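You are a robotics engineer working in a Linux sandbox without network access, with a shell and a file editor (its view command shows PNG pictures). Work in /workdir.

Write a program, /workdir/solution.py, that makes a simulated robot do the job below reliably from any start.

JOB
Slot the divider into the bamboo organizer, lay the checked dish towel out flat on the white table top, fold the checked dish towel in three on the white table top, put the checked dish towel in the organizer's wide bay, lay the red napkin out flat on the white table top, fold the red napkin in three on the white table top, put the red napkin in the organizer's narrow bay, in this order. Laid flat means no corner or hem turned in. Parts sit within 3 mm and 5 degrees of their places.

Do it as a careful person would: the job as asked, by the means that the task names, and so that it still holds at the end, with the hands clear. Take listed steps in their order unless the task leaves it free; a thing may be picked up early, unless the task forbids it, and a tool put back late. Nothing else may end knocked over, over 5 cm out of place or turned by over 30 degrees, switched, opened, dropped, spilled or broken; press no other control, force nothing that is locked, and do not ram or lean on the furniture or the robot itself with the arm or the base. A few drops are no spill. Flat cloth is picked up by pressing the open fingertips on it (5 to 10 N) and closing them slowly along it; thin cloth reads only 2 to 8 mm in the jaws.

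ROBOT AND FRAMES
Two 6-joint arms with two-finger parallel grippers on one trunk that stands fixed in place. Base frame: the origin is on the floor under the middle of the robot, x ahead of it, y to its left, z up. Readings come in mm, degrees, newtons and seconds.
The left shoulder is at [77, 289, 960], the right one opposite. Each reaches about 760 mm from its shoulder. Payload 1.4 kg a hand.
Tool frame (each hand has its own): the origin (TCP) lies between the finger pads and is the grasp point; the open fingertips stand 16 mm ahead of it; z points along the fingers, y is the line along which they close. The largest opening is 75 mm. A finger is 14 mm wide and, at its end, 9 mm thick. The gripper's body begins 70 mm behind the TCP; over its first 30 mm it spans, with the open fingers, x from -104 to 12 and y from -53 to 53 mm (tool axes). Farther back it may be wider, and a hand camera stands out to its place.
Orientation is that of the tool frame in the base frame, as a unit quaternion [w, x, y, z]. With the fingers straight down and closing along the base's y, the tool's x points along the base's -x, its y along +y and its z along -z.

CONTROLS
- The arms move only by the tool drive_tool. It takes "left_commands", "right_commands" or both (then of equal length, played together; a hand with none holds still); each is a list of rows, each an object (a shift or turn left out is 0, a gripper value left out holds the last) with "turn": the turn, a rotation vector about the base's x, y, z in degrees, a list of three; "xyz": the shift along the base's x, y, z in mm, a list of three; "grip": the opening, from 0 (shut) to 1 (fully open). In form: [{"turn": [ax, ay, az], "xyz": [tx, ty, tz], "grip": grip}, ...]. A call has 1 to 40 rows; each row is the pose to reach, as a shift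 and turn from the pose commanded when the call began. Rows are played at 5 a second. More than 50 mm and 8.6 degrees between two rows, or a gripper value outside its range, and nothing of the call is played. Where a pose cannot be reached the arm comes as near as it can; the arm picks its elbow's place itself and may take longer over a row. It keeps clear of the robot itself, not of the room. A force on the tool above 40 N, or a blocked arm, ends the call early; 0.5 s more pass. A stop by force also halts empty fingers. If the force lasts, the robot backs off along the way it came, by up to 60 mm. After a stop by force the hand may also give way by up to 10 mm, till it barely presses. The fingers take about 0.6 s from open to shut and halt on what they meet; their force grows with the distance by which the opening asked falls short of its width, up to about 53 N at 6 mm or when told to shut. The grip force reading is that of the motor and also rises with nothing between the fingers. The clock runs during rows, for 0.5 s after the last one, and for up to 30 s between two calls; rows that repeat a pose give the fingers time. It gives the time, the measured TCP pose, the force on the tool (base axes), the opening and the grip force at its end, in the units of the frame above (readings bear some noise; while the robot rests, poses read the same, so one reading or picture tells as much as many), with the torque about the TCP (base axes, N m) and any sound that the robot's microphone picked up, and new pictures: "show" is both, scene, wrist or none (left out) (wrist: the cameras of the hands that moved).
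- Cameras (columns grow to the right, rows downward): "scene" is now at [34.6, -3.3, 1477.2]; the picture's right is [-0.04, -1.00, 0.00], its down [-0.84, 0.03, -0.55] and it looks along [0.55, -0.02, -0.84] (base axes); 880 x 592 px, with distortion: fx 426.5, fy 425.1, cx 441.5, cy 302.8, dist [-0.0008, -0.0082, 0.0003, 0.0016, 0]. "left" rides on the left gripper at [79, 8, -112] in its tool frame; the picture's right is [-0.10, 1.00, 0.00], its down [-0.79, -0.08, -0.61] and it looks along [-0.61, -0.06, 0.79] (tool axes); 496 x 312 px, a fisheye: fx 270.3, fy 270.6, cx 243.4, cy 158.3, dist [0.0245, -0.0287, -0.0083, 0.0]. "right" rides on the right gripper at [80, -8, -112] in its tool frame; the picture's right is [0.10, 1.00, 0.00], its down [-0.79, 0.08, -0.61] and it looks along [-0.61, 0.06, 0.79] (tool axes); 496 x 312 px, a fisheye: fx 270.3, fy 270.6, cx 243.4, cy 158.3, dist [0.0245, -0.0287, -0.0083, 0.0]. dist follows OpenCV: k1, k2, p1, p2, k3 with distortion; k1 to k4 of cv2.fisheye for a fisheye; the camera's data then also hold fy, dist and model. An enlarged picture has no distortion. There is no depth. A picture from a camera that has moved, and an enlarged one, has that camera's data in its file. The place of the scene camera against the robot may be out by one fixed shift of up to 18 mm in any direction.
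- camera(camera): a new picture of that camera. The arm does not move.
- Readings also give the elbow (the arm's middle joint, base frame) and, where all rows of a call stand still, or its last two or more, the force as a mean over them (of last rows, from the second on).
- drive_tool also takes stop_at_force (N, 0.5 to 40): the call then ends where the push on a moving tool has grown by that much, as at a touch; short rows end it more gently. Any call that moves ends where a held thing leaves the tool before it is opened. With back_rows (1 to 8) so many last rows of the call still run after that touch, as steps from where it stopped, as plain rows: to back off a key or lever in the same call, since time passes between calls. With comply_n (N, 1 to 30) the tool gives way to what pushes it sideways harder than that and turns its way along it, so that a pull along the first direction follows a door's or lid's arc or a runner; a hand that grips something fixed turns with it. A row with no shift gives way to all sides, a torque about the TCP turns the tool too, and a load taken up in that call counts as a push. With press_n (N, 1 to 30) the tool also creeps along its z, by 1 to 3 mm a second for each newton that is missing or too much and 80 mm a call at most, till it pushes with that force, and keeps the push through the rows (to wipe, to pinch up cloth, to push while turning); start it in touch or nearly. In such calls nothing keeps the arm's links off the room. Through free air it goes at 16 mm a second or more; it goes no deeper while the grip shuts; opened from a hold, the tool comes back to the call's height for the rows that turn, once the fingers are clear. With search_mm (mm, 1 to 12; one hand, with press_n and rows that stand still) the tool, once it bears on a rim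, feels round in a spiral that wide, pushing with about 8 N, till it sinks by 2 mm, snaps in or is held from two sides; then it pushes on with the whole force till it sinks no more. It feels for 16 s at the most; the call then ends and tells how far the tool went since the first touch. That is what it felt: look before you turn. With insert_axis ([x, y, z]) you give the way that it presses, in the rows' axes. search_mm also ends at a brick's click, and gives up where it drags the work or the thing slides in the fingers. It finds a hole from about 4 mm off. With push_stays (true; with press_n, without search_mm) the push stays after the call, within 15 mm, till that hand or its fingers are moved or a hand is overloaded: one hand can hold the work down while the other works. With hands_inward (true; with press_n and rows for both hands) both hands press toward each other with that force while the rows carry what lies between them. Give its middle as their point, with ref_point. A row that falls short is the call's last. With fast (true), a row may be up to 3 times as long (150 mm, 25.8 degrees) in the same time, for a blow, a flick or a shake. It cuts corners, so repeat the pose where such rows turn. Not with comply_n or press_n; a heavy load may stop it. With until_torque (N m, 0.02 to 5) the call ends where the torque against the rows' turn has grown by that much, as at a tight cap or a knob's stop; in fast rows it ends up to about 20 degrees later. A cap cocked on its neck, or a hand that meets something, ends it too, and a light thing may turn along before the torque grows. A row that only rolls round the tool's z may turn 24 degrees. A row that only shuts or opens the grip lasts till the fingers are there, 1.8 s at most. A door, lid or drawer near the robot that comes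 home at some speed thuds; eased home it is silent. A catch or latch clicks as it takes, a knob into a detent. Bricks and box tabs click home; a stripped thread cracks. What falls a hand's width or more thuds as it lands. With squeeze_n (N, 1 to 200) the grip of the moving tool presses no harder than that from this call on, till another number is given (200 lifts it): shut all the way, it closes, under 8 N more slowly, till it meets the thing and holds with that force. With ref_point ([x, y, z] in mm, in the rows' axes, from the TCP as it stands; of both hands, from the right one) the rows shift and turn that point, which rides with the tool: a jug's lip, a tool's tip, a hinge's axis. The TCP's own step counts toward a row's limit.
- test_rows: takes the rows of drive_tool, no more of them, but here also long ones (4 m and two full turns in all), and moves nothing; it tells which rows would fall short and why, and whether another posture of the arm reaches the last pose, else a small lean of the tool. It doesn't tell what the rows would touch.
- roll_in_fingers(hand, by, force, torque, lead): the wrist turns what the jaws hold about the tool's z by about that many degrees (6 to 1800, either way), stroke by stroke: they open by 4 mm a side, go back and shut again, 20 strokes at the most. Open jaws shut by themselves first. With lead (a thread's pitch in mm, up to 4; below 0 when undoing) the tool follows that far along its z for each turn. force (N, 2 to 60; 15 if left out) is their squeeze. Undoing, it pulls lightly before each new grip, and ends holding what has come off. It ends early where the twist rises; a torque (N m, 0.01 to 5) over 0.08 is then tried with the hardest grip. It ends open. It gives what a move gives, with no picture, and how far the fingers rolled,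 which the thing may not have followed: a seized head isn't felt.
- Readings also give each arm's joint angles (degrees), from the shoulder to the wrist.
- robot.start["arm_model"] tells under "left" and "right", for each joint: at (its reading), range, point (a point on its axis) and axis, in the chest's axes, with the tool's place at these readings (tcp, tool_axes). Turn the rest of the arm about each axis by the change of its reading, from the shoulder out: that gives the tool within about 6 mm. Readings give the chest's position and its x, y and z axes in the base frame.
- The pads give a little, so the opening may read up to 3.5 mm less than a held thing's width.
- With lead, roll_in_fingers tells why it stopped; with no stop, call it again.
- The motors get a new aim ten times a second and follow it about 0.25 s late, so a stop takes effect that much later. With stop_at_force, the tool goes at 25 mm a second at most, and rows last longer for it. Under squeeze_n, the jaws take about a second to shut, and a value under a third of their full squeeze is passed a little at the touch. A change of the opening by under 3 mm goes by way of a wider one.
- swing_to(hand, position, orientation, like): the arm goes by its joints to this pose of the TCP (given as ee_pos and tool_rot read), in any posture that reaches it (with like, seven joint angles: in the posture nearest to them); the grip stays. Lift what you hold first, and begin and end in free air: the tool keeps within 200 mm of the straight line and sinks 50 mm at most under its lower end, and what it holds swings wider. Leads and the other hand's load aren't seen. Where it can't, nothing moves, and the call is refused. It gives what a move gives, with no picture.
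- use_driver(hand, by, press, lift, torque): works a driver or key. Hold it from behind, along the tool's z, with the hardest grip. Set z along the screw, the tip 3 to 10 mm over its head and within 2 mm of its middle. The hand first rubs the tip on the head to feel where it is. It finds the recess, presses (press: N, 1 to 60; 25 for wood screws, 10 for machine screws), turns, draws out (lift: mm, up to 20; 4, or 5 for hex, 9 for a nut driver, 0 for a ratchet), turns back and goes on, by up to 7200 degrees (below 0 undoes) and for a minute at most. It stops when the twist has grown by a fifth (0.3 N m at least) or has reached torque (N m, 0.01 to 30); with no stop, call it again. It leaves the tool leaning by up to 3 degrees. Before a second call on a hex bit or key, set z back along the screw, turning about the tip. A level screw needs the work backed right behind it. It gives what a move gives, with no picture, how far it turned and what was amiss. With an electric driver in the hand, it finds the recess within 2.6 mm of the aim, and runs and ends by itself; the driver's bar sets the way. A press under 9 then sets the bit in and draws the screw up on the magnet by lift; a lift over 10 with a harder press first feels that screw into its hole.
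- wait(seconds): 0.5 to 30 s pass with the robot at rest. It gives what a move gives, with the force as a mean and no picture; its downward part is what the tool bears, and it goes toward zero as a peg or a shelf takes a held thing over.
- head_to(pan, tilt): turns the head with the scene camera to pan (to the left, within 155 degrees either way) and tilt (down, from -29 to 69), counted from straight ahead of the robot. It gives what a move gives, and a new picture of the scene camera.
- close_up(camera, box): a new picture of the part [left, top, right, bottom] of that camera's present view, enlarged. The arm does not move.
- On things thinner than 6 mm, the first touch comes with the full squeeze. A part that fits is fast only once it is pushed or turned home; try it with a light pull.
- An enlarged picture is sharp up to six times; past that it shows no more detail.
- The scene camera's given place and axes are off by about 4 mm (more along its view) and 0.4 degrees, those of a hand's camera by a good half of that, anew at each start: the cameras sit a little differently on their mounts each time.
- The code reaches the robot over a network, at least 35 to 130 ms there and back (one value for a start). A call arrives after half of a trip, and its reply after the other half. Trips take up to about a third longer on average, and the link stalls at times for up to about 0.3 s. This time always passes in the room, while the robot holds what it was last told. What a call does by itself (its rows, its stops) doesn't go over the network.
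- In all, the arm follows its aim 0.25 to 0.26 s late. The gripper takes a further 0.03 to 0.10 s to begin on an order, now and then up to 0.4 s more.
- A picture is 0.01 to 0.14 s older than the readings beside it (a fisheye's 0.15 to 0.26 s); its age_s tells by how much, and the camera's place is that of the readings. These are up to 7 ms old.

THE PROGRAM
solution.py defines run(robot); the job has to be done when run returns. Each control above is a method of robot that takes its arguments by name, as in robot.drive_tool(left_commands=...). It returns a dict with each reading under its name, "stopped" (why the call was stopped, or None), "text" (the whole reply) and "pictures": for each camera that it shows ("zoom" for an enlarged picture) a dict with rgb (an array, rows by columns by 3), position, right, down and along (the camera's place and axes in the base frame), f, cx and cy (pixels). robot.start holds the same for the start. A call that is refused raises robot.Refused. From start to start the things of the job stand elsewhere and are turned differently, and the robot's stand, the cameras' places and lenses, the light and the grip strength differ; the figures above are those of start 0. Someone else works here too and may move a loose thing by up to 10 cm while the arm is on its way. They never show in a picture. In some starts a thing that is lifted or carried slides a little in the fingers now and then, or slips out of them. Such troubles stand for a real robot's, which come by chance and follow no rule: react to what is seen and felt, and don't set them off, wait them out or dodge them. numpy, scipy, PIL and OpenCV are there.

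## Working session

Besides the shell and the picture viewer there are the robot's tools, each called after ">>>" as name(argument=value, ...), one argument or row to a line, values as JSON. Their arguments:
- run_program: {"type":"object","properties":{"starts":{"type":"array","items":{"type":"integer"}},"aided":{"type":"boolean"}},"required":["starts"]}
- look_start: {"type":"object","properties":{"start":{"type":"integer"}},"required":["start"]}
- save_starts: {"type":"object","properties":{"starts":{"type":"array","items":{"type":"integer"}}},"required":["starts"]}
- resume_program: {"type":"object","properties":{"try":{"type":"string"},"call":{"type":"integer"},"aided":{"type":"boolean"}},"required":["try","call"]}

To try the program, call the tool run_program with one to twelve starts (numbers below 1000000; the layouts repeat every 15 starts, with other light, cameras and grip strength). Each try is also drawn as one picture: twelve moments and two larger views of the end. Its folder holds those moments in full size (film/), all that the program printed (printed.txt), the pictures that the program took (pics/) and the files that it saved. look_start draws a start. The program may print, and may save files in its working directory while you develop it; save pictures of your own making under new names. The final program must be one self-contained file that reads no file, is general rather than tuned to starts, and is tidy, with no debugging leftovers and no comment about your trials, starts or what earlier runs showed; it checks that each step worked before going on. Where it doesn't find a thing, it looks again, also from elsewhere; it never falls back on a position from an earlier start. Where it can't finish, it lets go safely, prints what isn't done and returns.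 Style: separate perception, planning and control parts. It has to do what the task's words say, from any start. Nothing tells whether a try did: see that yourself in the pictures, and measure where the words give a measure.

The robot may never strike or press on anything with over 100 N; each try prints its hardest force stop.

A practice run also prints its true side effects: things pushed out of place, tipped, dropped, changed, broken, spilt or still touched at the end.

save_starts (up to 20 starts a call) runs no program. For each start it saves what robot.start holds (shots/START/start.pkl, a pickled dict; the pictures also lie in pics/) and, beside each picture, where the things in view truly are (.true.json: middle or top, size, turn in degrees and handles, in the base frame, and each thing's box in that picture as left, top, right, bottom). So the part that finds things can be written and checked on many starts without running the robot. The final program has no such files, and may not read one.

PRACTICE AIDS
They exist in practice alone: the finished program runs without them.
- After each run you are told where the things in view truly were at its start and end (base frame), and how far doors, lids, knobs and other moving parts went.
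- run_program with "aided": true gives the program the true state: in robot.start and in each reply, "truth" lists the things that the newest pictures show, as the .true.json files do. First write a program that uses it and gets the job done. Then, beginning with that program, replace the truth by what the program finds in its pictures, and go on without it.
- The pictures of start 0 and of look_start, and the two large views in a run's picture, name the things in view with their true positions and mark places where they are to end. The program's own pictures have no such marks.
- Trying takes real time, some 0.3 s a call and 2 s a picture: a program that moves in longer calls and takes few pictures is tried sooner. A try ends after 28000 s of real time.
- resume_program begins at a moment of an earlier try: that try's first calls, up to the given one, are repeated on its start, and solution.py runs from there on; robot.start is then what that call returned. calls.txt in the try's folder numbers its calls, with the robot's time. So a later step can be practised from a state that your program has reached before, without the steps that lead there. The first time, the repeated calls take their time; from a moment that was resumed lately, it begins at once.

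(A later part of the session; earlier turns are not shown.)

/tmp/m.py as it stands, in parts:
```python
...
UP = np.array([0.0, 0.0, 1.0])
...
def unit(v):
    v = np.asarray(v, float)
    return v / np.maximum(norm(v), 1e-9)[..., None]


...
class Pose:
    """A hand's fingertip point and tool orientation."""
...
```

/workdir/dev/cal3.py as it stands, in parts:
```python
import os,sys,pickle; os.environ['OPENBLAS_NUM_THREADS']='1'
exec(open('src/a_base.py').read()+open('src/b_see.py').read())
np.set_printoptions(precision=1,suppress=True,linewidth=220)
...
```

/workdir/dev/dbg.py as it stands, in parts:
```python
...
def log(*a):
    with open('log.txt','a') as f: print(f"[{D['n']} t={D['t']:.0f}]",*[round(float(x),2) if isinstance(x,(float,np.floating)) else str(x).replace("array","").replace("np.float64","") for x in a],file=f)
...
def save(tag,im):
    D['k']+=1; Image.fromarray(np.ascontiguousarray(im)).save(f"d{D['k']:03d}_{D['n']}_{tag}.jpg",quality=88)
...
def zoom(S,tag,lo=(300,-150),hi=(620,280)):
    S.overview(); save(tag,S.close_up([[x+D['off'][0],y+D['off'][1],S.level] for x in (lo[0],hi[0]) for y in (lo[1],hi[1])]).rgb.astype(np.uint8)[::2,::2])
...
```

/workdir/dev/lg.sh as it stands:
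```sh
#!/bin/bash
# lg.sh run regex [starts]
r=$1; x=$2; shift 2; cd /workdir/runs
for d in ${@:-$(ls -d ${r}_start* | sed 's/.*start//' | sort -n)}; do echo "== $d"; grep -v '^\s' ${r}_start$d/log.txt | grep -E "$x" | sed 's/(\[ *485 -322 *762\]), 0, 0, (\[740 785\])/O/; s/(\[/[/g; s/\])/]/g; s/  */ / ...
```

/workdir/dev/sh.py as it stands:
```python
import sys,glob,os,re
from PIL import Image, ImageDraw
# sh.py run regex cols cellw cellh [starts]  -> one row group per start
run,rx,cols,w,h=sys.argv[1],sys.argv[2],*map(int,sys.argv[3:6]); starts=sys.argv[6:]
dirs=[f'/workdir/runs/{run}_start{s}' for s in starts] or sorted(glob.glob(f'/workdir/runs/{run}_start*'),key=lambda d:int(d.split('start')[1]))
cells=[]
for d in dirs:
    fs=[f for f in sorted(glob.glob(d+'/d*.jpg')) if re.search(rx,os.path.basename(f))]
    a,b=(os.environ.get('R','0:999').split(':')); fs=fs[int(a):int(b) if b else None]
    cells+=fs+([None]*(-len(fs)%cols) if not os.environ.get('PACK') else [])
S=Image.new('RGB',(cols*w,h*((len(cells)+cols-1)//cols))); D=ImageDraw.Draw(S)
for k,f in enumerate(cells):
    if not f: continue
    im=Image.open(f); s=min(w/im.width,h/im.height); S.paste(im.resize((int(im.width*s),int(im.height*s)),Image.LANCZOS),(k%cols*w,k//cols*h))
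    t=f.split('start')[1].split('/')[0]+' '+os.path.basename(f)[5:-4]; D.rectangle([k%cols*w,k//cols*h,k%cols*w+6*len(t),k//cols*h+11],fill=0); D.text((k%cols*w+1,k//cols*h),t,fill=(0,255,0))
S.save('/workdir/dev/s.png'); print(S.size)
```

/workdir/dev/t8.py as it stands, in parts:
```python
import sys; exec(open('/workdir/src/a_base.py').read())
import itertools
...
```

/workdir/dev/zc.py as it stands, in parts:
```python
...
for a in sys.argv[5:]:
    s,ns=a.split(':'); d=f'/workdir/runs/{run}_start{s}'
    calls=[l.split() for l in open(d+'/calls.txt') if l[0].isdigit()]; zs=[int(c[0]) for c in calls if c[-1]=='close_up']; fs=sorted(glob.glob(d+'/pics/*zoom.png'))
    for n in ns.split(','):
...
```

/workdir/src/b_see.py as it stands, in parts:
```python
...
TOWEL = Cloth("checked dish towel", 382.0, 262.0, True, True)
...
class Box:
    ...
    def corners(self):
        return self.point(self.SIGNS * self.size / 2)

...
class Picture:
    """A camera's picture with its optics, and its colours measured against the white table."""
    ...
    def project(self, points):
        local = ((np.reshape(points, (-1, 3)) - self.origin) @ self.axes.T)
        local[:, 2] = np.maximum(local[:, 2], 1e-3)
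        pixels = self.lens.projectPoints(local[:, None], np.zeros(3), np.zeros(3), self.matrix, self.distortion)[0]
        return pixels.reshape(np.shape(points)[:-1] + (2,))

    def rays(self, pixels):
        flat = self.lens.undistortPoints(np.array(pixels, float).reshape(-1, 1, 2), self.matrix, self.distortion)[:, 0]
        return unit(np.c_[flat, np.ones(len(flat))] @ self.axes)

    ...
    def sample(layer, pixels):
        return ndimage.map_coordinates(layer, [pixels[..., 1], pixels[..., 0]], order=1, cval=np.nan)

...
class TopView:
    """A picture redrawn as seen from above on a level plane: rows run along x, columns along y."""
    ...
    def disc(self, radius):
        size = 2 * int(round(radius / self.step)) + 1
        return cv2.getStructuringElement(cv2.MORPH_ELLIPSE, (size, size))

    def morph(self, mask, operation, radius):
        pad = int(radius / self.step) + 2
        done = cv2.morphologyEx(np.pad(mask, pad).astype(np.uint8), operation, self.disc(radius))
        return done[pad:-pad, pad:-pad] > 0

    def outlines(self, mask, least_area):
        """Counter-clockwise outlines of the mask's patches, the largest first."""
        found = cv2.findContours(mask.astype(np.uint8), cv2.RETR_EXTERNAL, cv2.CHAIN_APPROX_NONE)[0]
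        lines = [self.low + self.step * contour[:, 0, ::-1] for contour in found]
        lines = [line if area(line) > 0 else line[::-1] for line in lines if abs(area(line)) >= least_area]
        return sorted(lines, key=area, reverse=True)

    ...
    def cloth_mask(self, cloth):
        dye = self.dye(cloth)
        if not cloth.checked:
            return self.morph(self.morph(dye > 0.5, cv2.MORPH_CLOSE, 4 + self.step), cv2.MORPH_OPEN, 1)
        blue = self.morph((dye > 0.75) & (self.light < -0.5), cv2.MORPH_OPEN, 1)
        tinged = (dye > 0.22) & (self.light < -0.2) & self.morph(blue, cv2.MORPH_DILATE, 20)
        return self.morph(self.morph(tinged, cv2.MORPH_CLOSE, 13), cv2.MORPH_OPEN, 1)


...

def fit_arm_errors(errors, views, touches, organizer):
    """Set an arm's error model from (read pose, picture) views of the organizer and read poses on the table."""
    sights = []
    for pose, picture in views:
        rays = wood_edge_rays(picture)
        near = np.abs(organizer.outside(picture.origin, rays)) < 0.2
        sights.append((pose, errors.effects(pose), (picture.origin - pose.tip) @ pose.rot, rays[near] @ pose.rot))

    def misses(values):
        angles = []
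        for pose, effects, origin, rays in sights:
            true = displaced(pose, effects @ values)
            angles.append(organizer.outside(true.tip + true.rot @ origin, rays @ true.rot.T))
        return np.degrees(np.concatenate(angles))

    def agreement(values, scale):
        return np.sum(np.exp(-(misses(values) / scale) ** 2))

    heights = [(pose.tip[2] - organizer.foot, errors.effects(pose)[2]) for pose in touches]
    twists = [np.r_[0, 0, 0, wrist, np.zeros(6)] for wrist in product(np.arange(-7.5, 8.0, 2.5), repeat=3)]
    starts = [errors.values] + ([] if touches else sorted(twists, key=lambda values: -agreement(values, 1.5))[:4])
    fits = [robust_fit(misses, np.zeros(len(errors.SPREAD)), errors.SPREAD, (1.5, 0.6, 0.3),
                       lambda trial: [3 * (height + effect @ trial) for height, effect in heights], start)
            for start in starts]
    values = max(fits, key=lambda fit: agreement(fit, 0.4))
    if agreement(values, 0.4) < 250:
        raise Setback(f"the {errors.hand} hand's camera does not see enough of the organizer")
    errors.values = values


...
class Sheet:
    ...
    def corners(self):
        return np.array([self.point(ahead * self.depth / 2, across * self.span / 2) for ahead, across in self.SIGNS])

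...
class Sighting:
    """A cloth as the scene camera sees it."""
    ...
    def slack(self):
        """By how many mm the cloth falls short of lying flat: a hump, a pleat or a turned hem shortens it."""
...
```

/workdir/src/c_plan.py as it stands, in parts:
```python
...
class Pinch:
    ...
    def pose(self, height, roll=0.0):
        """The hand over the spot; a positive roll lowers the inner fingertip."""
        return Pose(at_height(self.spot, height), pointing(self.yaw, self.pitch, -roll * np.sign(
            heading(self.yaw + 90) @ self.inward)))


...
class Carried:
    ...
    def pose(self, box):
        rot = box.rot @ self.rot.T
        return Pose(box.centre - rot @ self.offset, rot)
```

View /workdir/dev/s.png

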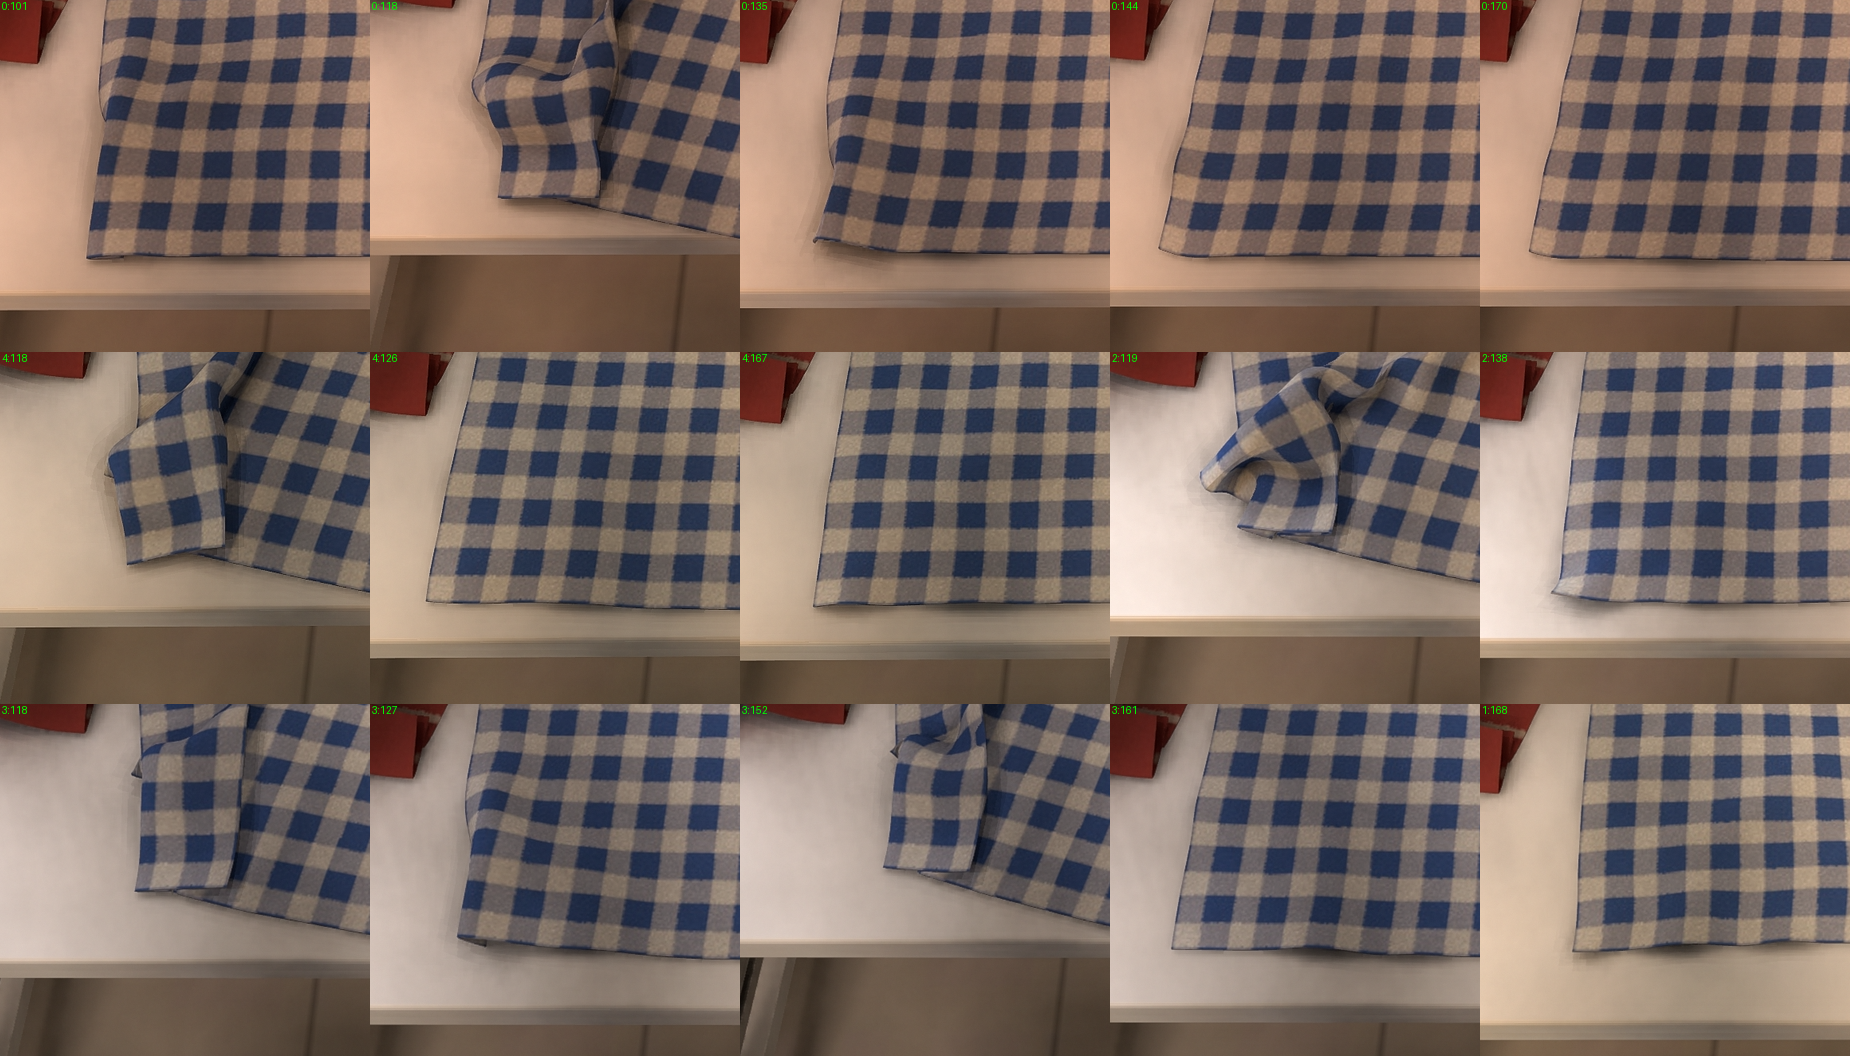

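```bash
cd /workdir; cat dev/pl.py; cat > dev/off.py <<'E'
import glob,json,os,pickle
from PIL import Image
src=''.join(open(f'/workdir/src/{n}').read() for n in sorted(os.listdir('/workdir/src')) if n[0] in 'abc' and n.endswith('.py')); exec(src)
np.set_printoptions(precision=1,suppress=True,linewidth=220)
def load(f):
    d=json.load(open(f.replace('.png','.json'))); d['rgb']=np.array(Image.open(f).convert('RGB')); return Picture(d)
def zoom_of(run,s,n):
    d=f'/workdir/runs/{run}_start{s}'; zs=[int(l.split()[0]) for l in open(d+'/calls.txt') if l.strip().endswith('close_up')]
    return load(sorted(glob.glob(d+'/pics/*zoom.png'))[zs.index(n)])
def level_of(run,s):
    for l in open(f'/workdir/runs/{run}_start{s}/log.txt'):
        if 'survey' in l: return 740+float(l.split('[')[2].split(']')[0].split()[2])
def looks(run,s,tag='lookc'):
    return [int(f.split('_')[-2]) for f in sorted(glob.glob(f'/workdir/runs/{run}_start{s}/d*{tag}.jpg'))]
def view_of(run,s,n,h=1):
    p=zoom_of(run,s,n); z=level_of(run,s)+h; r=p.rays([[0,0],[879,0],[0,586],[879,586]]); q=p.origin+r*((z-p.origin[2])/r[:,2])[:,None]
    return p,TopView(p,q.min(0),q.max(0),z)
def top_rgb(pic,v):
    px=pic.project(v.points).astype(np.float32); return cv2.remap(pic.rgb,px[...,0],px[...,1],cv2.INTER_LINEAR).astype(np.uint8)
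def sheet(ims,cols,w,h):
    S=Image.new('RGB',(cols*w,h*-(-len(ims)//cols)))
    for k,im in enumerate(ims):
        im=Image.fromarray(np.ascontiguousarray(im)); s=min(w/im.width,h/im.height); S.paste(im.resize((int(im.width*s),int(im.height*s)),Image.NEAREST if s>2 else Image.LANCZOS),(k%cols*w,k//cols*h))
    S.save('/workdir/dev/s.png')
E
cat > dev/t30.py <<'E'
exec(open('/workdir/dev/off.py').read())
ims=[]
for s,n in ((0,144),(4,126),(3,161),(1,168)):
    p,v=view_of('035',s,n); m=v.cloth_mask(TOWEL); S=Sighting(TOWEL,v,v.outlines(m,1500)[0]); c=(S.sheet.corners()[3]-v.low).astype(int); sl=np.s_[max(c[0]-20,0):c[0]+50,c[1]-50:c[1]+20]
    g=lambda a,lo,hi: np.dstack([np.clip((a[sl]-lo)/(hi-lo),0,1)*255]*3).astype(np.uint8)[::-1,::-1]
    ims+=[top_rgb(p,v)[sl][::-1,::-1],g(v.warm,-0.4,0.4),g(v.light,-0.8,0.2),g(v.red,-0.2,0.2),g(m*1.0,0,1)]
sheet(ims,5,250,250)
E
python3 dev/t30.py
```

```text
import sys,glob,json; sys.path.insert(0,'/tmp')
from m import *
from PIL import Image
np.set_printoptions(precision=1,suppress=True,linewidth=200)
def load(f):
    d=json.load(open(f[:-4]+'.json')); d['rgb']=np.array(Image.open(f).convert('RGB')); return d
```

View /workdir/dev/s.png

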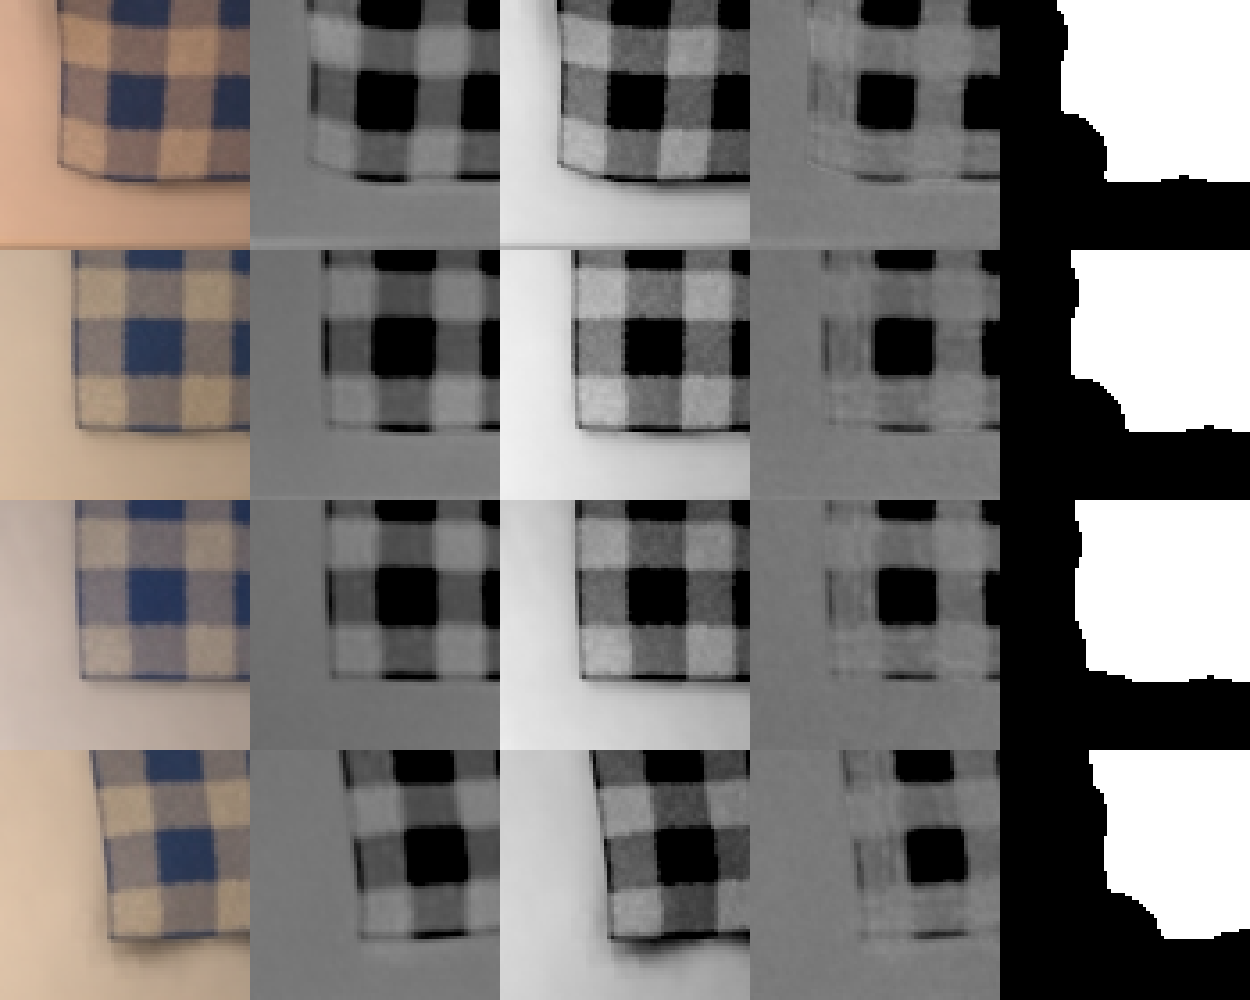

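```bash
cd /workdir; python3 - <<'E'
s=open('src/b_see.py').read()
s=s.replace('''        tinged = (dye > 0.22) & (self.light < -0.2) & self.morph(blue, cv2.MORPH_DILATE, 20)
''','''        hem_line = cv2.morphologyEx(self.light + self.warm, cv2.MORPH_BLACKHAT, self.disc(2)) > 0.2
        tinged = (hem_line | ((dye > 0.22) & (self.light < -0.2))) & self.morph(blue, cv2.MORPH_DILATE, 23)
''')
open('src/b_see.py','w').write(s)
E
cat > dev/t31.py <<'E'
exec(open('/workdir/dev/off.py').read())
for s in (0,1,2,3,4):
    o=[]
    for n in looks('035',s)[2:]:
        p,v=view_of('035',s,n); m=v.cloth_mask(TOWEL); S=Sighting(TOWEL,v,v.outlines(m,1500)[0])
        if S.cover>0.95: o.append(f'{n}:{S.slack():.1f} {[round(float(c.flaw),1) for c in S.corners]}')
    print(s,' '.join(o))
E
python3 dev/t31.py; W=200 dev/lg.sh 035 'slide' 2 3 | tail -22 | cut -c1-140; PACK=1 python3 dev/sh.py 035 'lookr|div|done|hang|over' 7 270 200 2 3 48
```

```text
0 93:22.9 [0.9, 1.5, 2.7, 0.6, 2.2] 101:18.4 [1.2, 1.6, 3.5, 0.7, 1.0] 127:27.2 [2.7, 2.1, 0.9, 1.9] 135:19.1 [1.2, 1.5, 3.1, 0.7, 0.8] 144:17.5 [1.1, 2.1, 3.3, 0.7, 0.8] 170:19.4 [0.9, 1.9, 2.1, 0.9, 1.2]
1 93:20.7 [1.5, 1.8, 0.6, 1.3] 102:21.9 [1.4, 1.4, 0.8, 1.4]
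2 94:21.0 [0.5, 1.5, 1.0, 1.0] 102:18.0 [0.8, 1.9, 1.4, 0.8] 128:inf [1.4, 1.5, 1.0, 3.5] 138:6.8 [1.2, 1.2, 0.8, 3.4]
3 92:15.1 [0.6, 1.7, 0.6, 0.6] 101:16.3 [0.8, 1.4, 0.8, 0.7] 127:18.1 [1.3, 2.1, 0.8, 5.8, 1.6] 135:16.9 [1.0, 1.5, 0.6, 5.4, 0.9] 161:4.8 [1.3, 1.5, 0.6, 0.8]
4 92:20.8 [0.5, 1.5, 3.9, 0.8, 1.0] 101:18.9 [0.8, 1.7, 4.7, 0.6, 0.9] 126:5.6 [0.8, 1.4, 0.7, 0.7] 134:16.7 [1.3, 2.2, 0.6, 0.7] 159:17.1 [0.9, 1.5, 7.9, 3.8, 0.6, 0.8] 167:18.1 [1.1, 2.1, 4.2, 0.5, 5.3, 0.9]
[128 t=213] slide {'left': ([320.5, -87.8], [ 331.1, -119.7]), 'right': ([552.3, -94.7], [ 569.1, -119.7])}
[178 t=313] slide {'left': ([439. , 305.7], [331.1, -15.4])}
[186 t=331] slide {'left': ([540. , 85.6], [550.1, 203.5]), 'right': ([428.1, -87.5], [331.1, -15.4])}
[195 t=349] slide {'left': ([344.9, 58.1], [331.1, -15.4]), 'right': ([436. , 2.1], [550.1, -15.4])}
[203 t=366] slide {'left': ([353.9, 197.1], [331.1, 203.5]), 'right': ([510.7, -9.5], [550.1, -15.4])}
[211 t=381] slide {'left': ([513.5, 205.1], [550.1, 203.5]), 'right': ([365. , -12.8], [331.1, -15.4])}
[220 t=398] slide {'left': ([379.4, 204. ], [331.1, 203.5]), 'right': ([519.1, -8. ], [550.1, -15.4])}
[228 t=414] slide {'left': ([523.1, 203.4], [550.1, 203.5]), 'right': ([377.5, -11.3], [331.1, -15.4])}
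[237 t=430] slide {'left': ([367. , 191.6], [331.1, 203.5]), 'right': ([510.1, -21.1], [550.1, -15.4])}
[245 t=446] slide {'left': ([522. , 199.1], [550.1, 203.5]), 'right': ([379.5, -15.5], [331.1, -15.4])}
[254 t=462] slide {'left': ([370. , 195.5], [331.1, 203.5]), 'right': ([509.4, -20. ], [550.1, -15.4])}
== 3
[75 t=109] slide {'left': ([396.7, 110.7], [330.7, 237.8]), 'right': ([422.8, -30. ], [ 330.7, -120.2])}
[83 t=125] slide {'left': ([487.9, 188.7], [568.7, 237.8]), 'right': ([541.3, -96.2], [ 568.7, -120.2])}
[92 t=142] slide {'left': ([341.9, 226. ], [330.7, 237.8]), 'right': ([ 338. , -109.1], [ 330.7, -120.2])}
[118 t=193] slide {'left': ([546.7, 254.9], [568.7, 237.8]), 'right': ([289.6, -31.1], [ 330.7, -120.2])}
[127 t=210] slide {'left': ([340.5, 227.9], [330.7, 237.8]), 'right': ([ 324.8, -108.2], [ 330.7, -120.2])}
[152 t=254] slide {'left': ([549.3, 256.4], [568.7, 237.8]), 'right': ([277.6, -22.1], [ 330.7, -120.2])}
[199 t=349] slide {'left': ([542.7, 298.7], [549.7, -15.9])}
[207 t=367] slide {'left': ([461.5, 263.2], [330.7, 203.1]), 'right': ([372.1, 81.5], [330.7, -15.9])}
[233 t=417] slide {'left': ([344.5, 216.4], [330.7, 203.1]), 'right': ([576.2, 70.4], [549.7, -15.9])}
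[242 t=435] slide {'left': ([549.8, 206.8], [549.7, 203.1]), 'right': ([351. , -1.6], [330.7, -15.9])}
(1890, 1000)
```

View /workdir/dev/s.png

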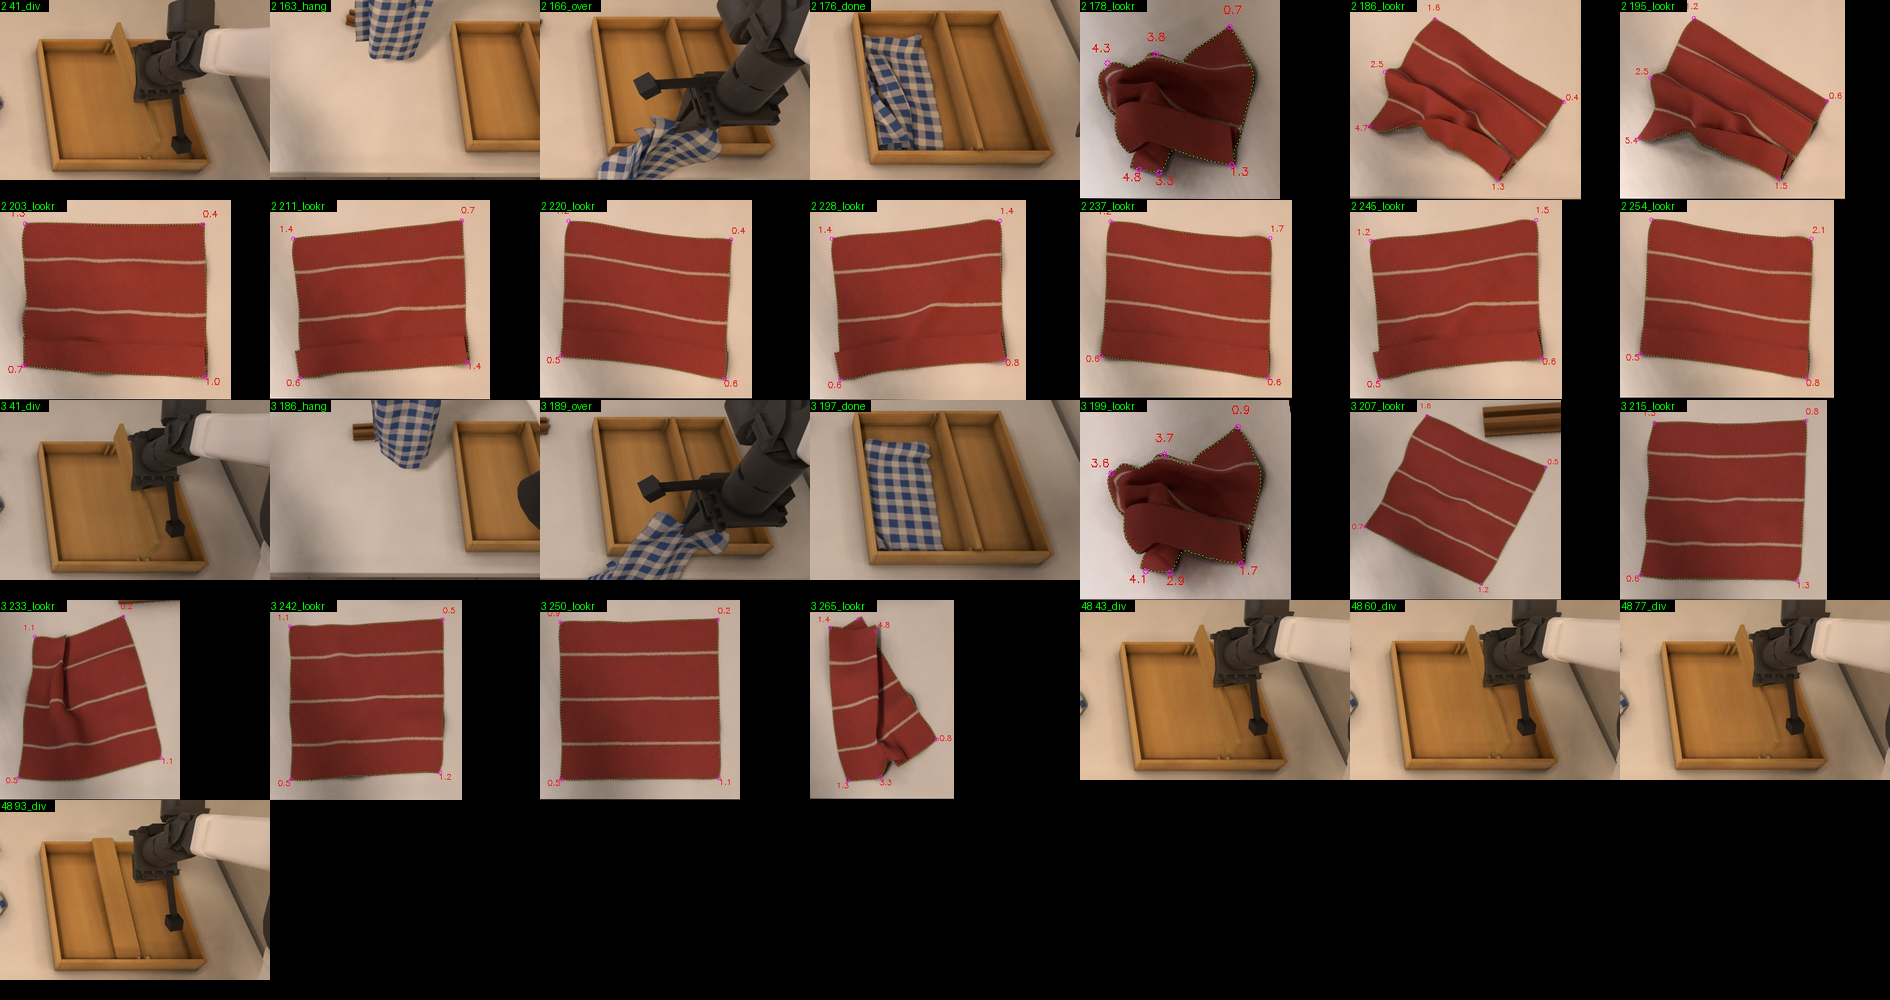

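```bash
cd /workdir; cat > dev/t32.py <<'E'
exec(open('/workdir/dev/off.py').read())
def tool_cam(hand):
    # nominal camera in the tool frame from the start picture
    pass
ims=[]
for run,s in [('032',s) for s in (13,101,202,404,606,808,1010,1111)]+[('035',s) for s in (0,1,2,3,4,48)]:
    d=f'/workdir/runs/{run}_start{s}'; out=[]
    for f in sorted(glob.glob(d+'/pics/*_right.png'))[1:5]:
        p=load(f); p.origin=np.array([80,-8,-112.]); p.axes=np.array([[0.10,1.00,0.00],[-0.79,0.08,-0.61],[-0.61,0.06,0.79]]); 
        u,_,vt=np.linalg.svd(p.axes); p.axes=u@vt
        ys=np.arange(-16,16.01,0.25); res=[]
        for z in (12,8,4):
            P=np.c_[np.full(len(ys),7.),ys,np.full(len(ys),z)]; L=p.sample(p.light,p.project(P)); g=np.gradient(ndimage.gaussian_filter1d(L,2))
            res.append((ys[np.argmin(g)],ys[np.argmax(g)]))
        out.append(np.round(np.median(np.mean(res,1)),1))
    ims.append(p.rgb[100:200,200:300].astype(np.uint8))
    cal=[l for l in open(d+'/log.txt') if 'cal right' in l][0].split('right')[1].strip()
    print(s,*out,np.array(res[0]),cal)
sheet(ims,7,200,200)
E
python3 dev/t32.py; cat runs/035_start48/pics/009_right.json | head -c 900; grep survey runs/035_start48/log.txt
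```

```text
13 -0.1 -0.1 0.0 0.0 [-2.2  2.2] [ -0.1   0.5  -0.5  -1.2   0.7   3.8 -21.6  -3.8   4.7  -5.7   1.2   0.1]
101 -1.8 -1.8 -1.8 -1.8 [-3.5  0. ] [ 0.4 -0.1  1.3  2.8 -1.1 -0.9  5.6  8.   9.5 -0.9  2.3 -1.1]
202 0.4 0.4 0.2 0.4 [-1.5  2.2] [  0.    0.2  -2.9   1.8  -1.2  -0.9 -11.2   8.4 -11.9  -4.1   1.    1. ]
404 0.5 0.5 0.4 0.5 [-1.5  2.2] [ -0.4   0.2  -2.9  -2.1  -0.5  -0.4 -12.6   9.   -3.   -2.9   0.4   0.3]
606 0.2 0.1 0.1 0.2 [-2.2  2.8] [  0.1  -0.   -3.2   5.7   0.6   2.2  18.6  -6.8 -10.5  -4.1   0.5   1. ]
808 1.6 1.6 1.6 1.6 [-0.5  3.8] [  0.2   0.3  -2.9   1.4   0.7   4.7 -13.9  -6.7  -5.5  -2.5   0.8   0.7]
1010 -0.1 -0.1 -0.1 -0.1 [-2.2  2. ] [-0.4  0.3 -0.5  5.6 -1.2 -0.3 16.  18.8 -1.2 -3.7  2.2 -0.3]
1111 -1.0 -1.0 -1.0 -1.0 [-3.2  1.2] [-0.1  0.1 -1.8  3.2 -0.2 -2.4  0.8 -3.7 -7.8 -3.9  1.3  0.5]
0 0.8 0.8 0.8 0.9 [-1.2  2.8] [ 0.2  0.4 -0.1 -1.7 -0.4  0.7 -9.1  9.6 11.6 -2.6  0.8 -0.2]
1 0.5 0.5 0.5 0.5 [-1.8  2.5] [ 0.1  0.  -2.2  3.6 -0.1 -1.9  2.4 -6.5 -5.7 -1.8  1.1  0.4]
2 -1.4 -1.5 -1.5 -1.4 [-3.5  0.8] [ -0.4   0.2  -4.1  -0.1  -0.2   1.  -14.5  -3.5  -7.3  -3.4   2.5   0.8]
3 -0.9 -0.9 -0.9 -0.8 [-2.5  1. ] [ 0.4  0.2 -1.9  4.9 -1.2 -2.5  9.6 14.7  0.7 -1.7  1.5 -0.6]
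4 2.0 2.0 1.9 2.1 [-1.  5.] [ 0.9  0.1 -2.7  2.8 -2.4 -1.5 -3.1  5.4 -5.1 -6.9 -0.3  0.9]
48 -3.6 -3.6 -3.6 -3.6 [-5. -2.] [  0.2   0.2  -2.7   5.8  -1.1  -3.   -7.4   9.7 -14.9   0.5   4.4   0.7]
{"position": [219.8, -324.4, 1099.1], "right": [-0.0956, 0.9954, -0.0121], "down": [0.6972, 0.0756, 0.7129], "along": [0.7104, 0.0598, -0.7012], "f": 270.3, "cx": 243.4, "cy": 158.3, "fy": 270.6, "dist": [0.0245, -0.0287, -0.0083, 0.0], "model": "fisheye", "age_s": 0.228}[4 t=4] survey [-15.5   6.   -7.1] -1 297.02
    S=Station(robot); A=S.arms; S.search(S.survey); calibrate(S,'right'); slot_divider(S); tlog(S,'slotted'); calibrate(S,'left'); keep(S,'s0')
```

View /workdir/dev/s.png

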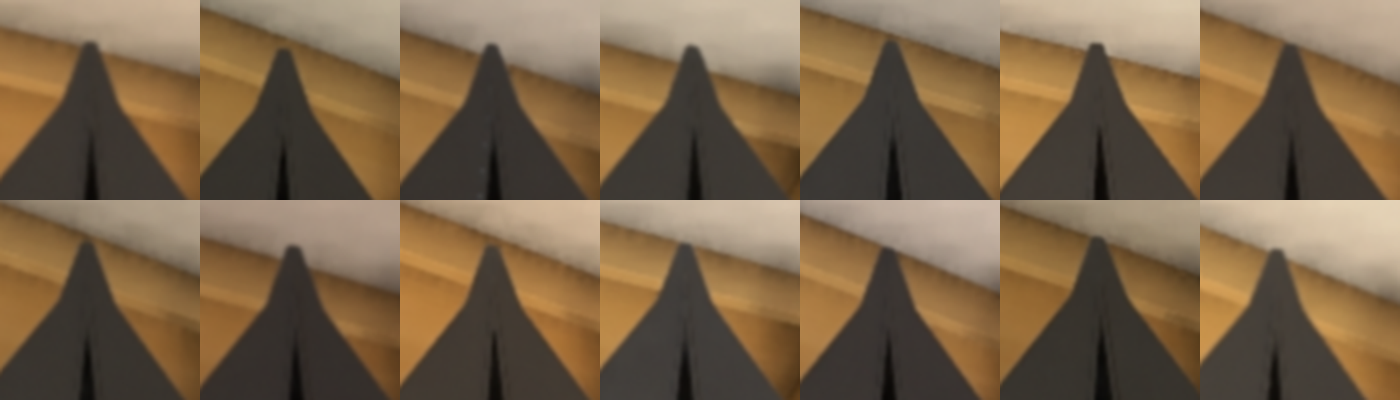

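```bash
cd /workdir; python3 - <<'E'
s=open('src/b_see.py').read()
s=s.replace('''def fit_arm_errors(''','''def camera_slip(picture, pose):
    """How far (tool axes) a hand's camera sits from its given place, judged by where it sees the shut fingertips."""
    steps = np.arange(-12.0, 12.01, 0.25)

    def brightening(start, way):
        points = pose.tip + (np.array(start, float) + steps[:, None] * way) @ pose.rot.T
        return np.gradient(ndimage.gaussian_filter1d(picture.sample(picture.light, picture.project(points)), 2))

    slopes = [brightening([7, 0, back], [0, 1, 0]) for back in (-6, -9, -12)]
    aside = np.median([steps[np.argmin(slope)] + steps[np.argmax(slope)] for slope in slopes]) / 2
    slip = -np.array([0, aside, steps[np.argmax(brightening([7, aside, 0], UP))]])
    sight = unit((pose.tip - picture.origin) @ pose.rot)
    return slip - (slip @ sight) * sight


def fit_arm_errors(''')
open('src/b_see.py','w').write(s)
E
cat > dev/t32.py <<'E'
exec(open('/workdir/dev/off.py').read())
A=[]
for run,s in [('032',s) for s in (13,101,202,404,606,808,1010,1111)]+[('035',s) for s in (0,1,2,3,4,48)]:
  for h,sg in (('right',1),('left',-1)):
    d=f'/workdir/runs/{run}_start{s}'; out=[]
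    for f in sorted(glob.glob(d+f'/pics/*_{h}.png'))[1:5]:
        p=load(f); p.origin=np.array([80 if sg>0 else 79,-8*sg,-112.]); p.axes=np.array([[0.10*sg,1.00,0.00],[-0.79,0.08*sg,-0.61],[-0.61,0.06*sg,0.79]]); 
        u,_,vt=np.linalg.svd(p.axes); p.axes=u@vt
        out.append(camera_slip(p,Pose(np.array([0,0,16.]),np.eye(3))))
    if out: print(s,h[0],np.median(out,0),np.ptp(out,axis=0).max().round(1),end=' | '); A.append(np.median(out,0))
print(np.mean(A,0),np.std(A,0))
ims=[]
for s,n in ((0,144),(4,134),(4,159),(2,128),(2,138),(4,126)):
    p,v=view_of('035',s,n); m=v.cloth_mask(TOWEL); S=Sighting(TOWEL,v,v.outlines(m,1500)[0]); im=top_rgb(p,v)
    for q in (S.line-v.low).round().astype(int): im[q[0],q[1]]=(0,255,0)
    ims.append(im[::-1,::-1])
sheet(ims,3,600,420)
E
python3 dev/t32.py
```

```text
13 r [-0.2  0.1 -0.1] 0.1 | 101 r [1.6 1.6 0.9] 3.4 | 202 r [ 0.3 -0.4  0.2] 0.1 | 404 r [ 0.7 -0.6  0.4] 0.3 | 606 r [-0.6 -0.1 -0.3] 2.0 | 808 r [-0.1 -1.6  0. ] 0.1 | 1010 r [0.2 0.1 0.1] 0.1 | 1111 r [-0.1  1.  -0.1] 2.2 | 0 r [ 0.6 -0.8  0.5] 0.1 | 0 l [-0.8 -1.  -0.5] 2.5 | 1 r [ 0.5 -0.4  0.4] 2.6 | 1 l [1.6 1.7 1.1] 1.5 | 2 r [0.3 1.5 0.1] 0.1 | 2 l [ 4.7 -0.4  2.9] 0.1 | 3 r [1.2 0.7 0.7] 0.1 | 3 l [ 1.9 -1.1  1.1] 0.1 | 4 r [-1.8 -1.8 -1. ] 0.1 | 4 l [0.1 0.5 0.1] 0.3 | 48 r [1.9 3.4 1. ] 0.0 | [0.6 0.1 0.4] [1.3 1.3 0.8]
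```

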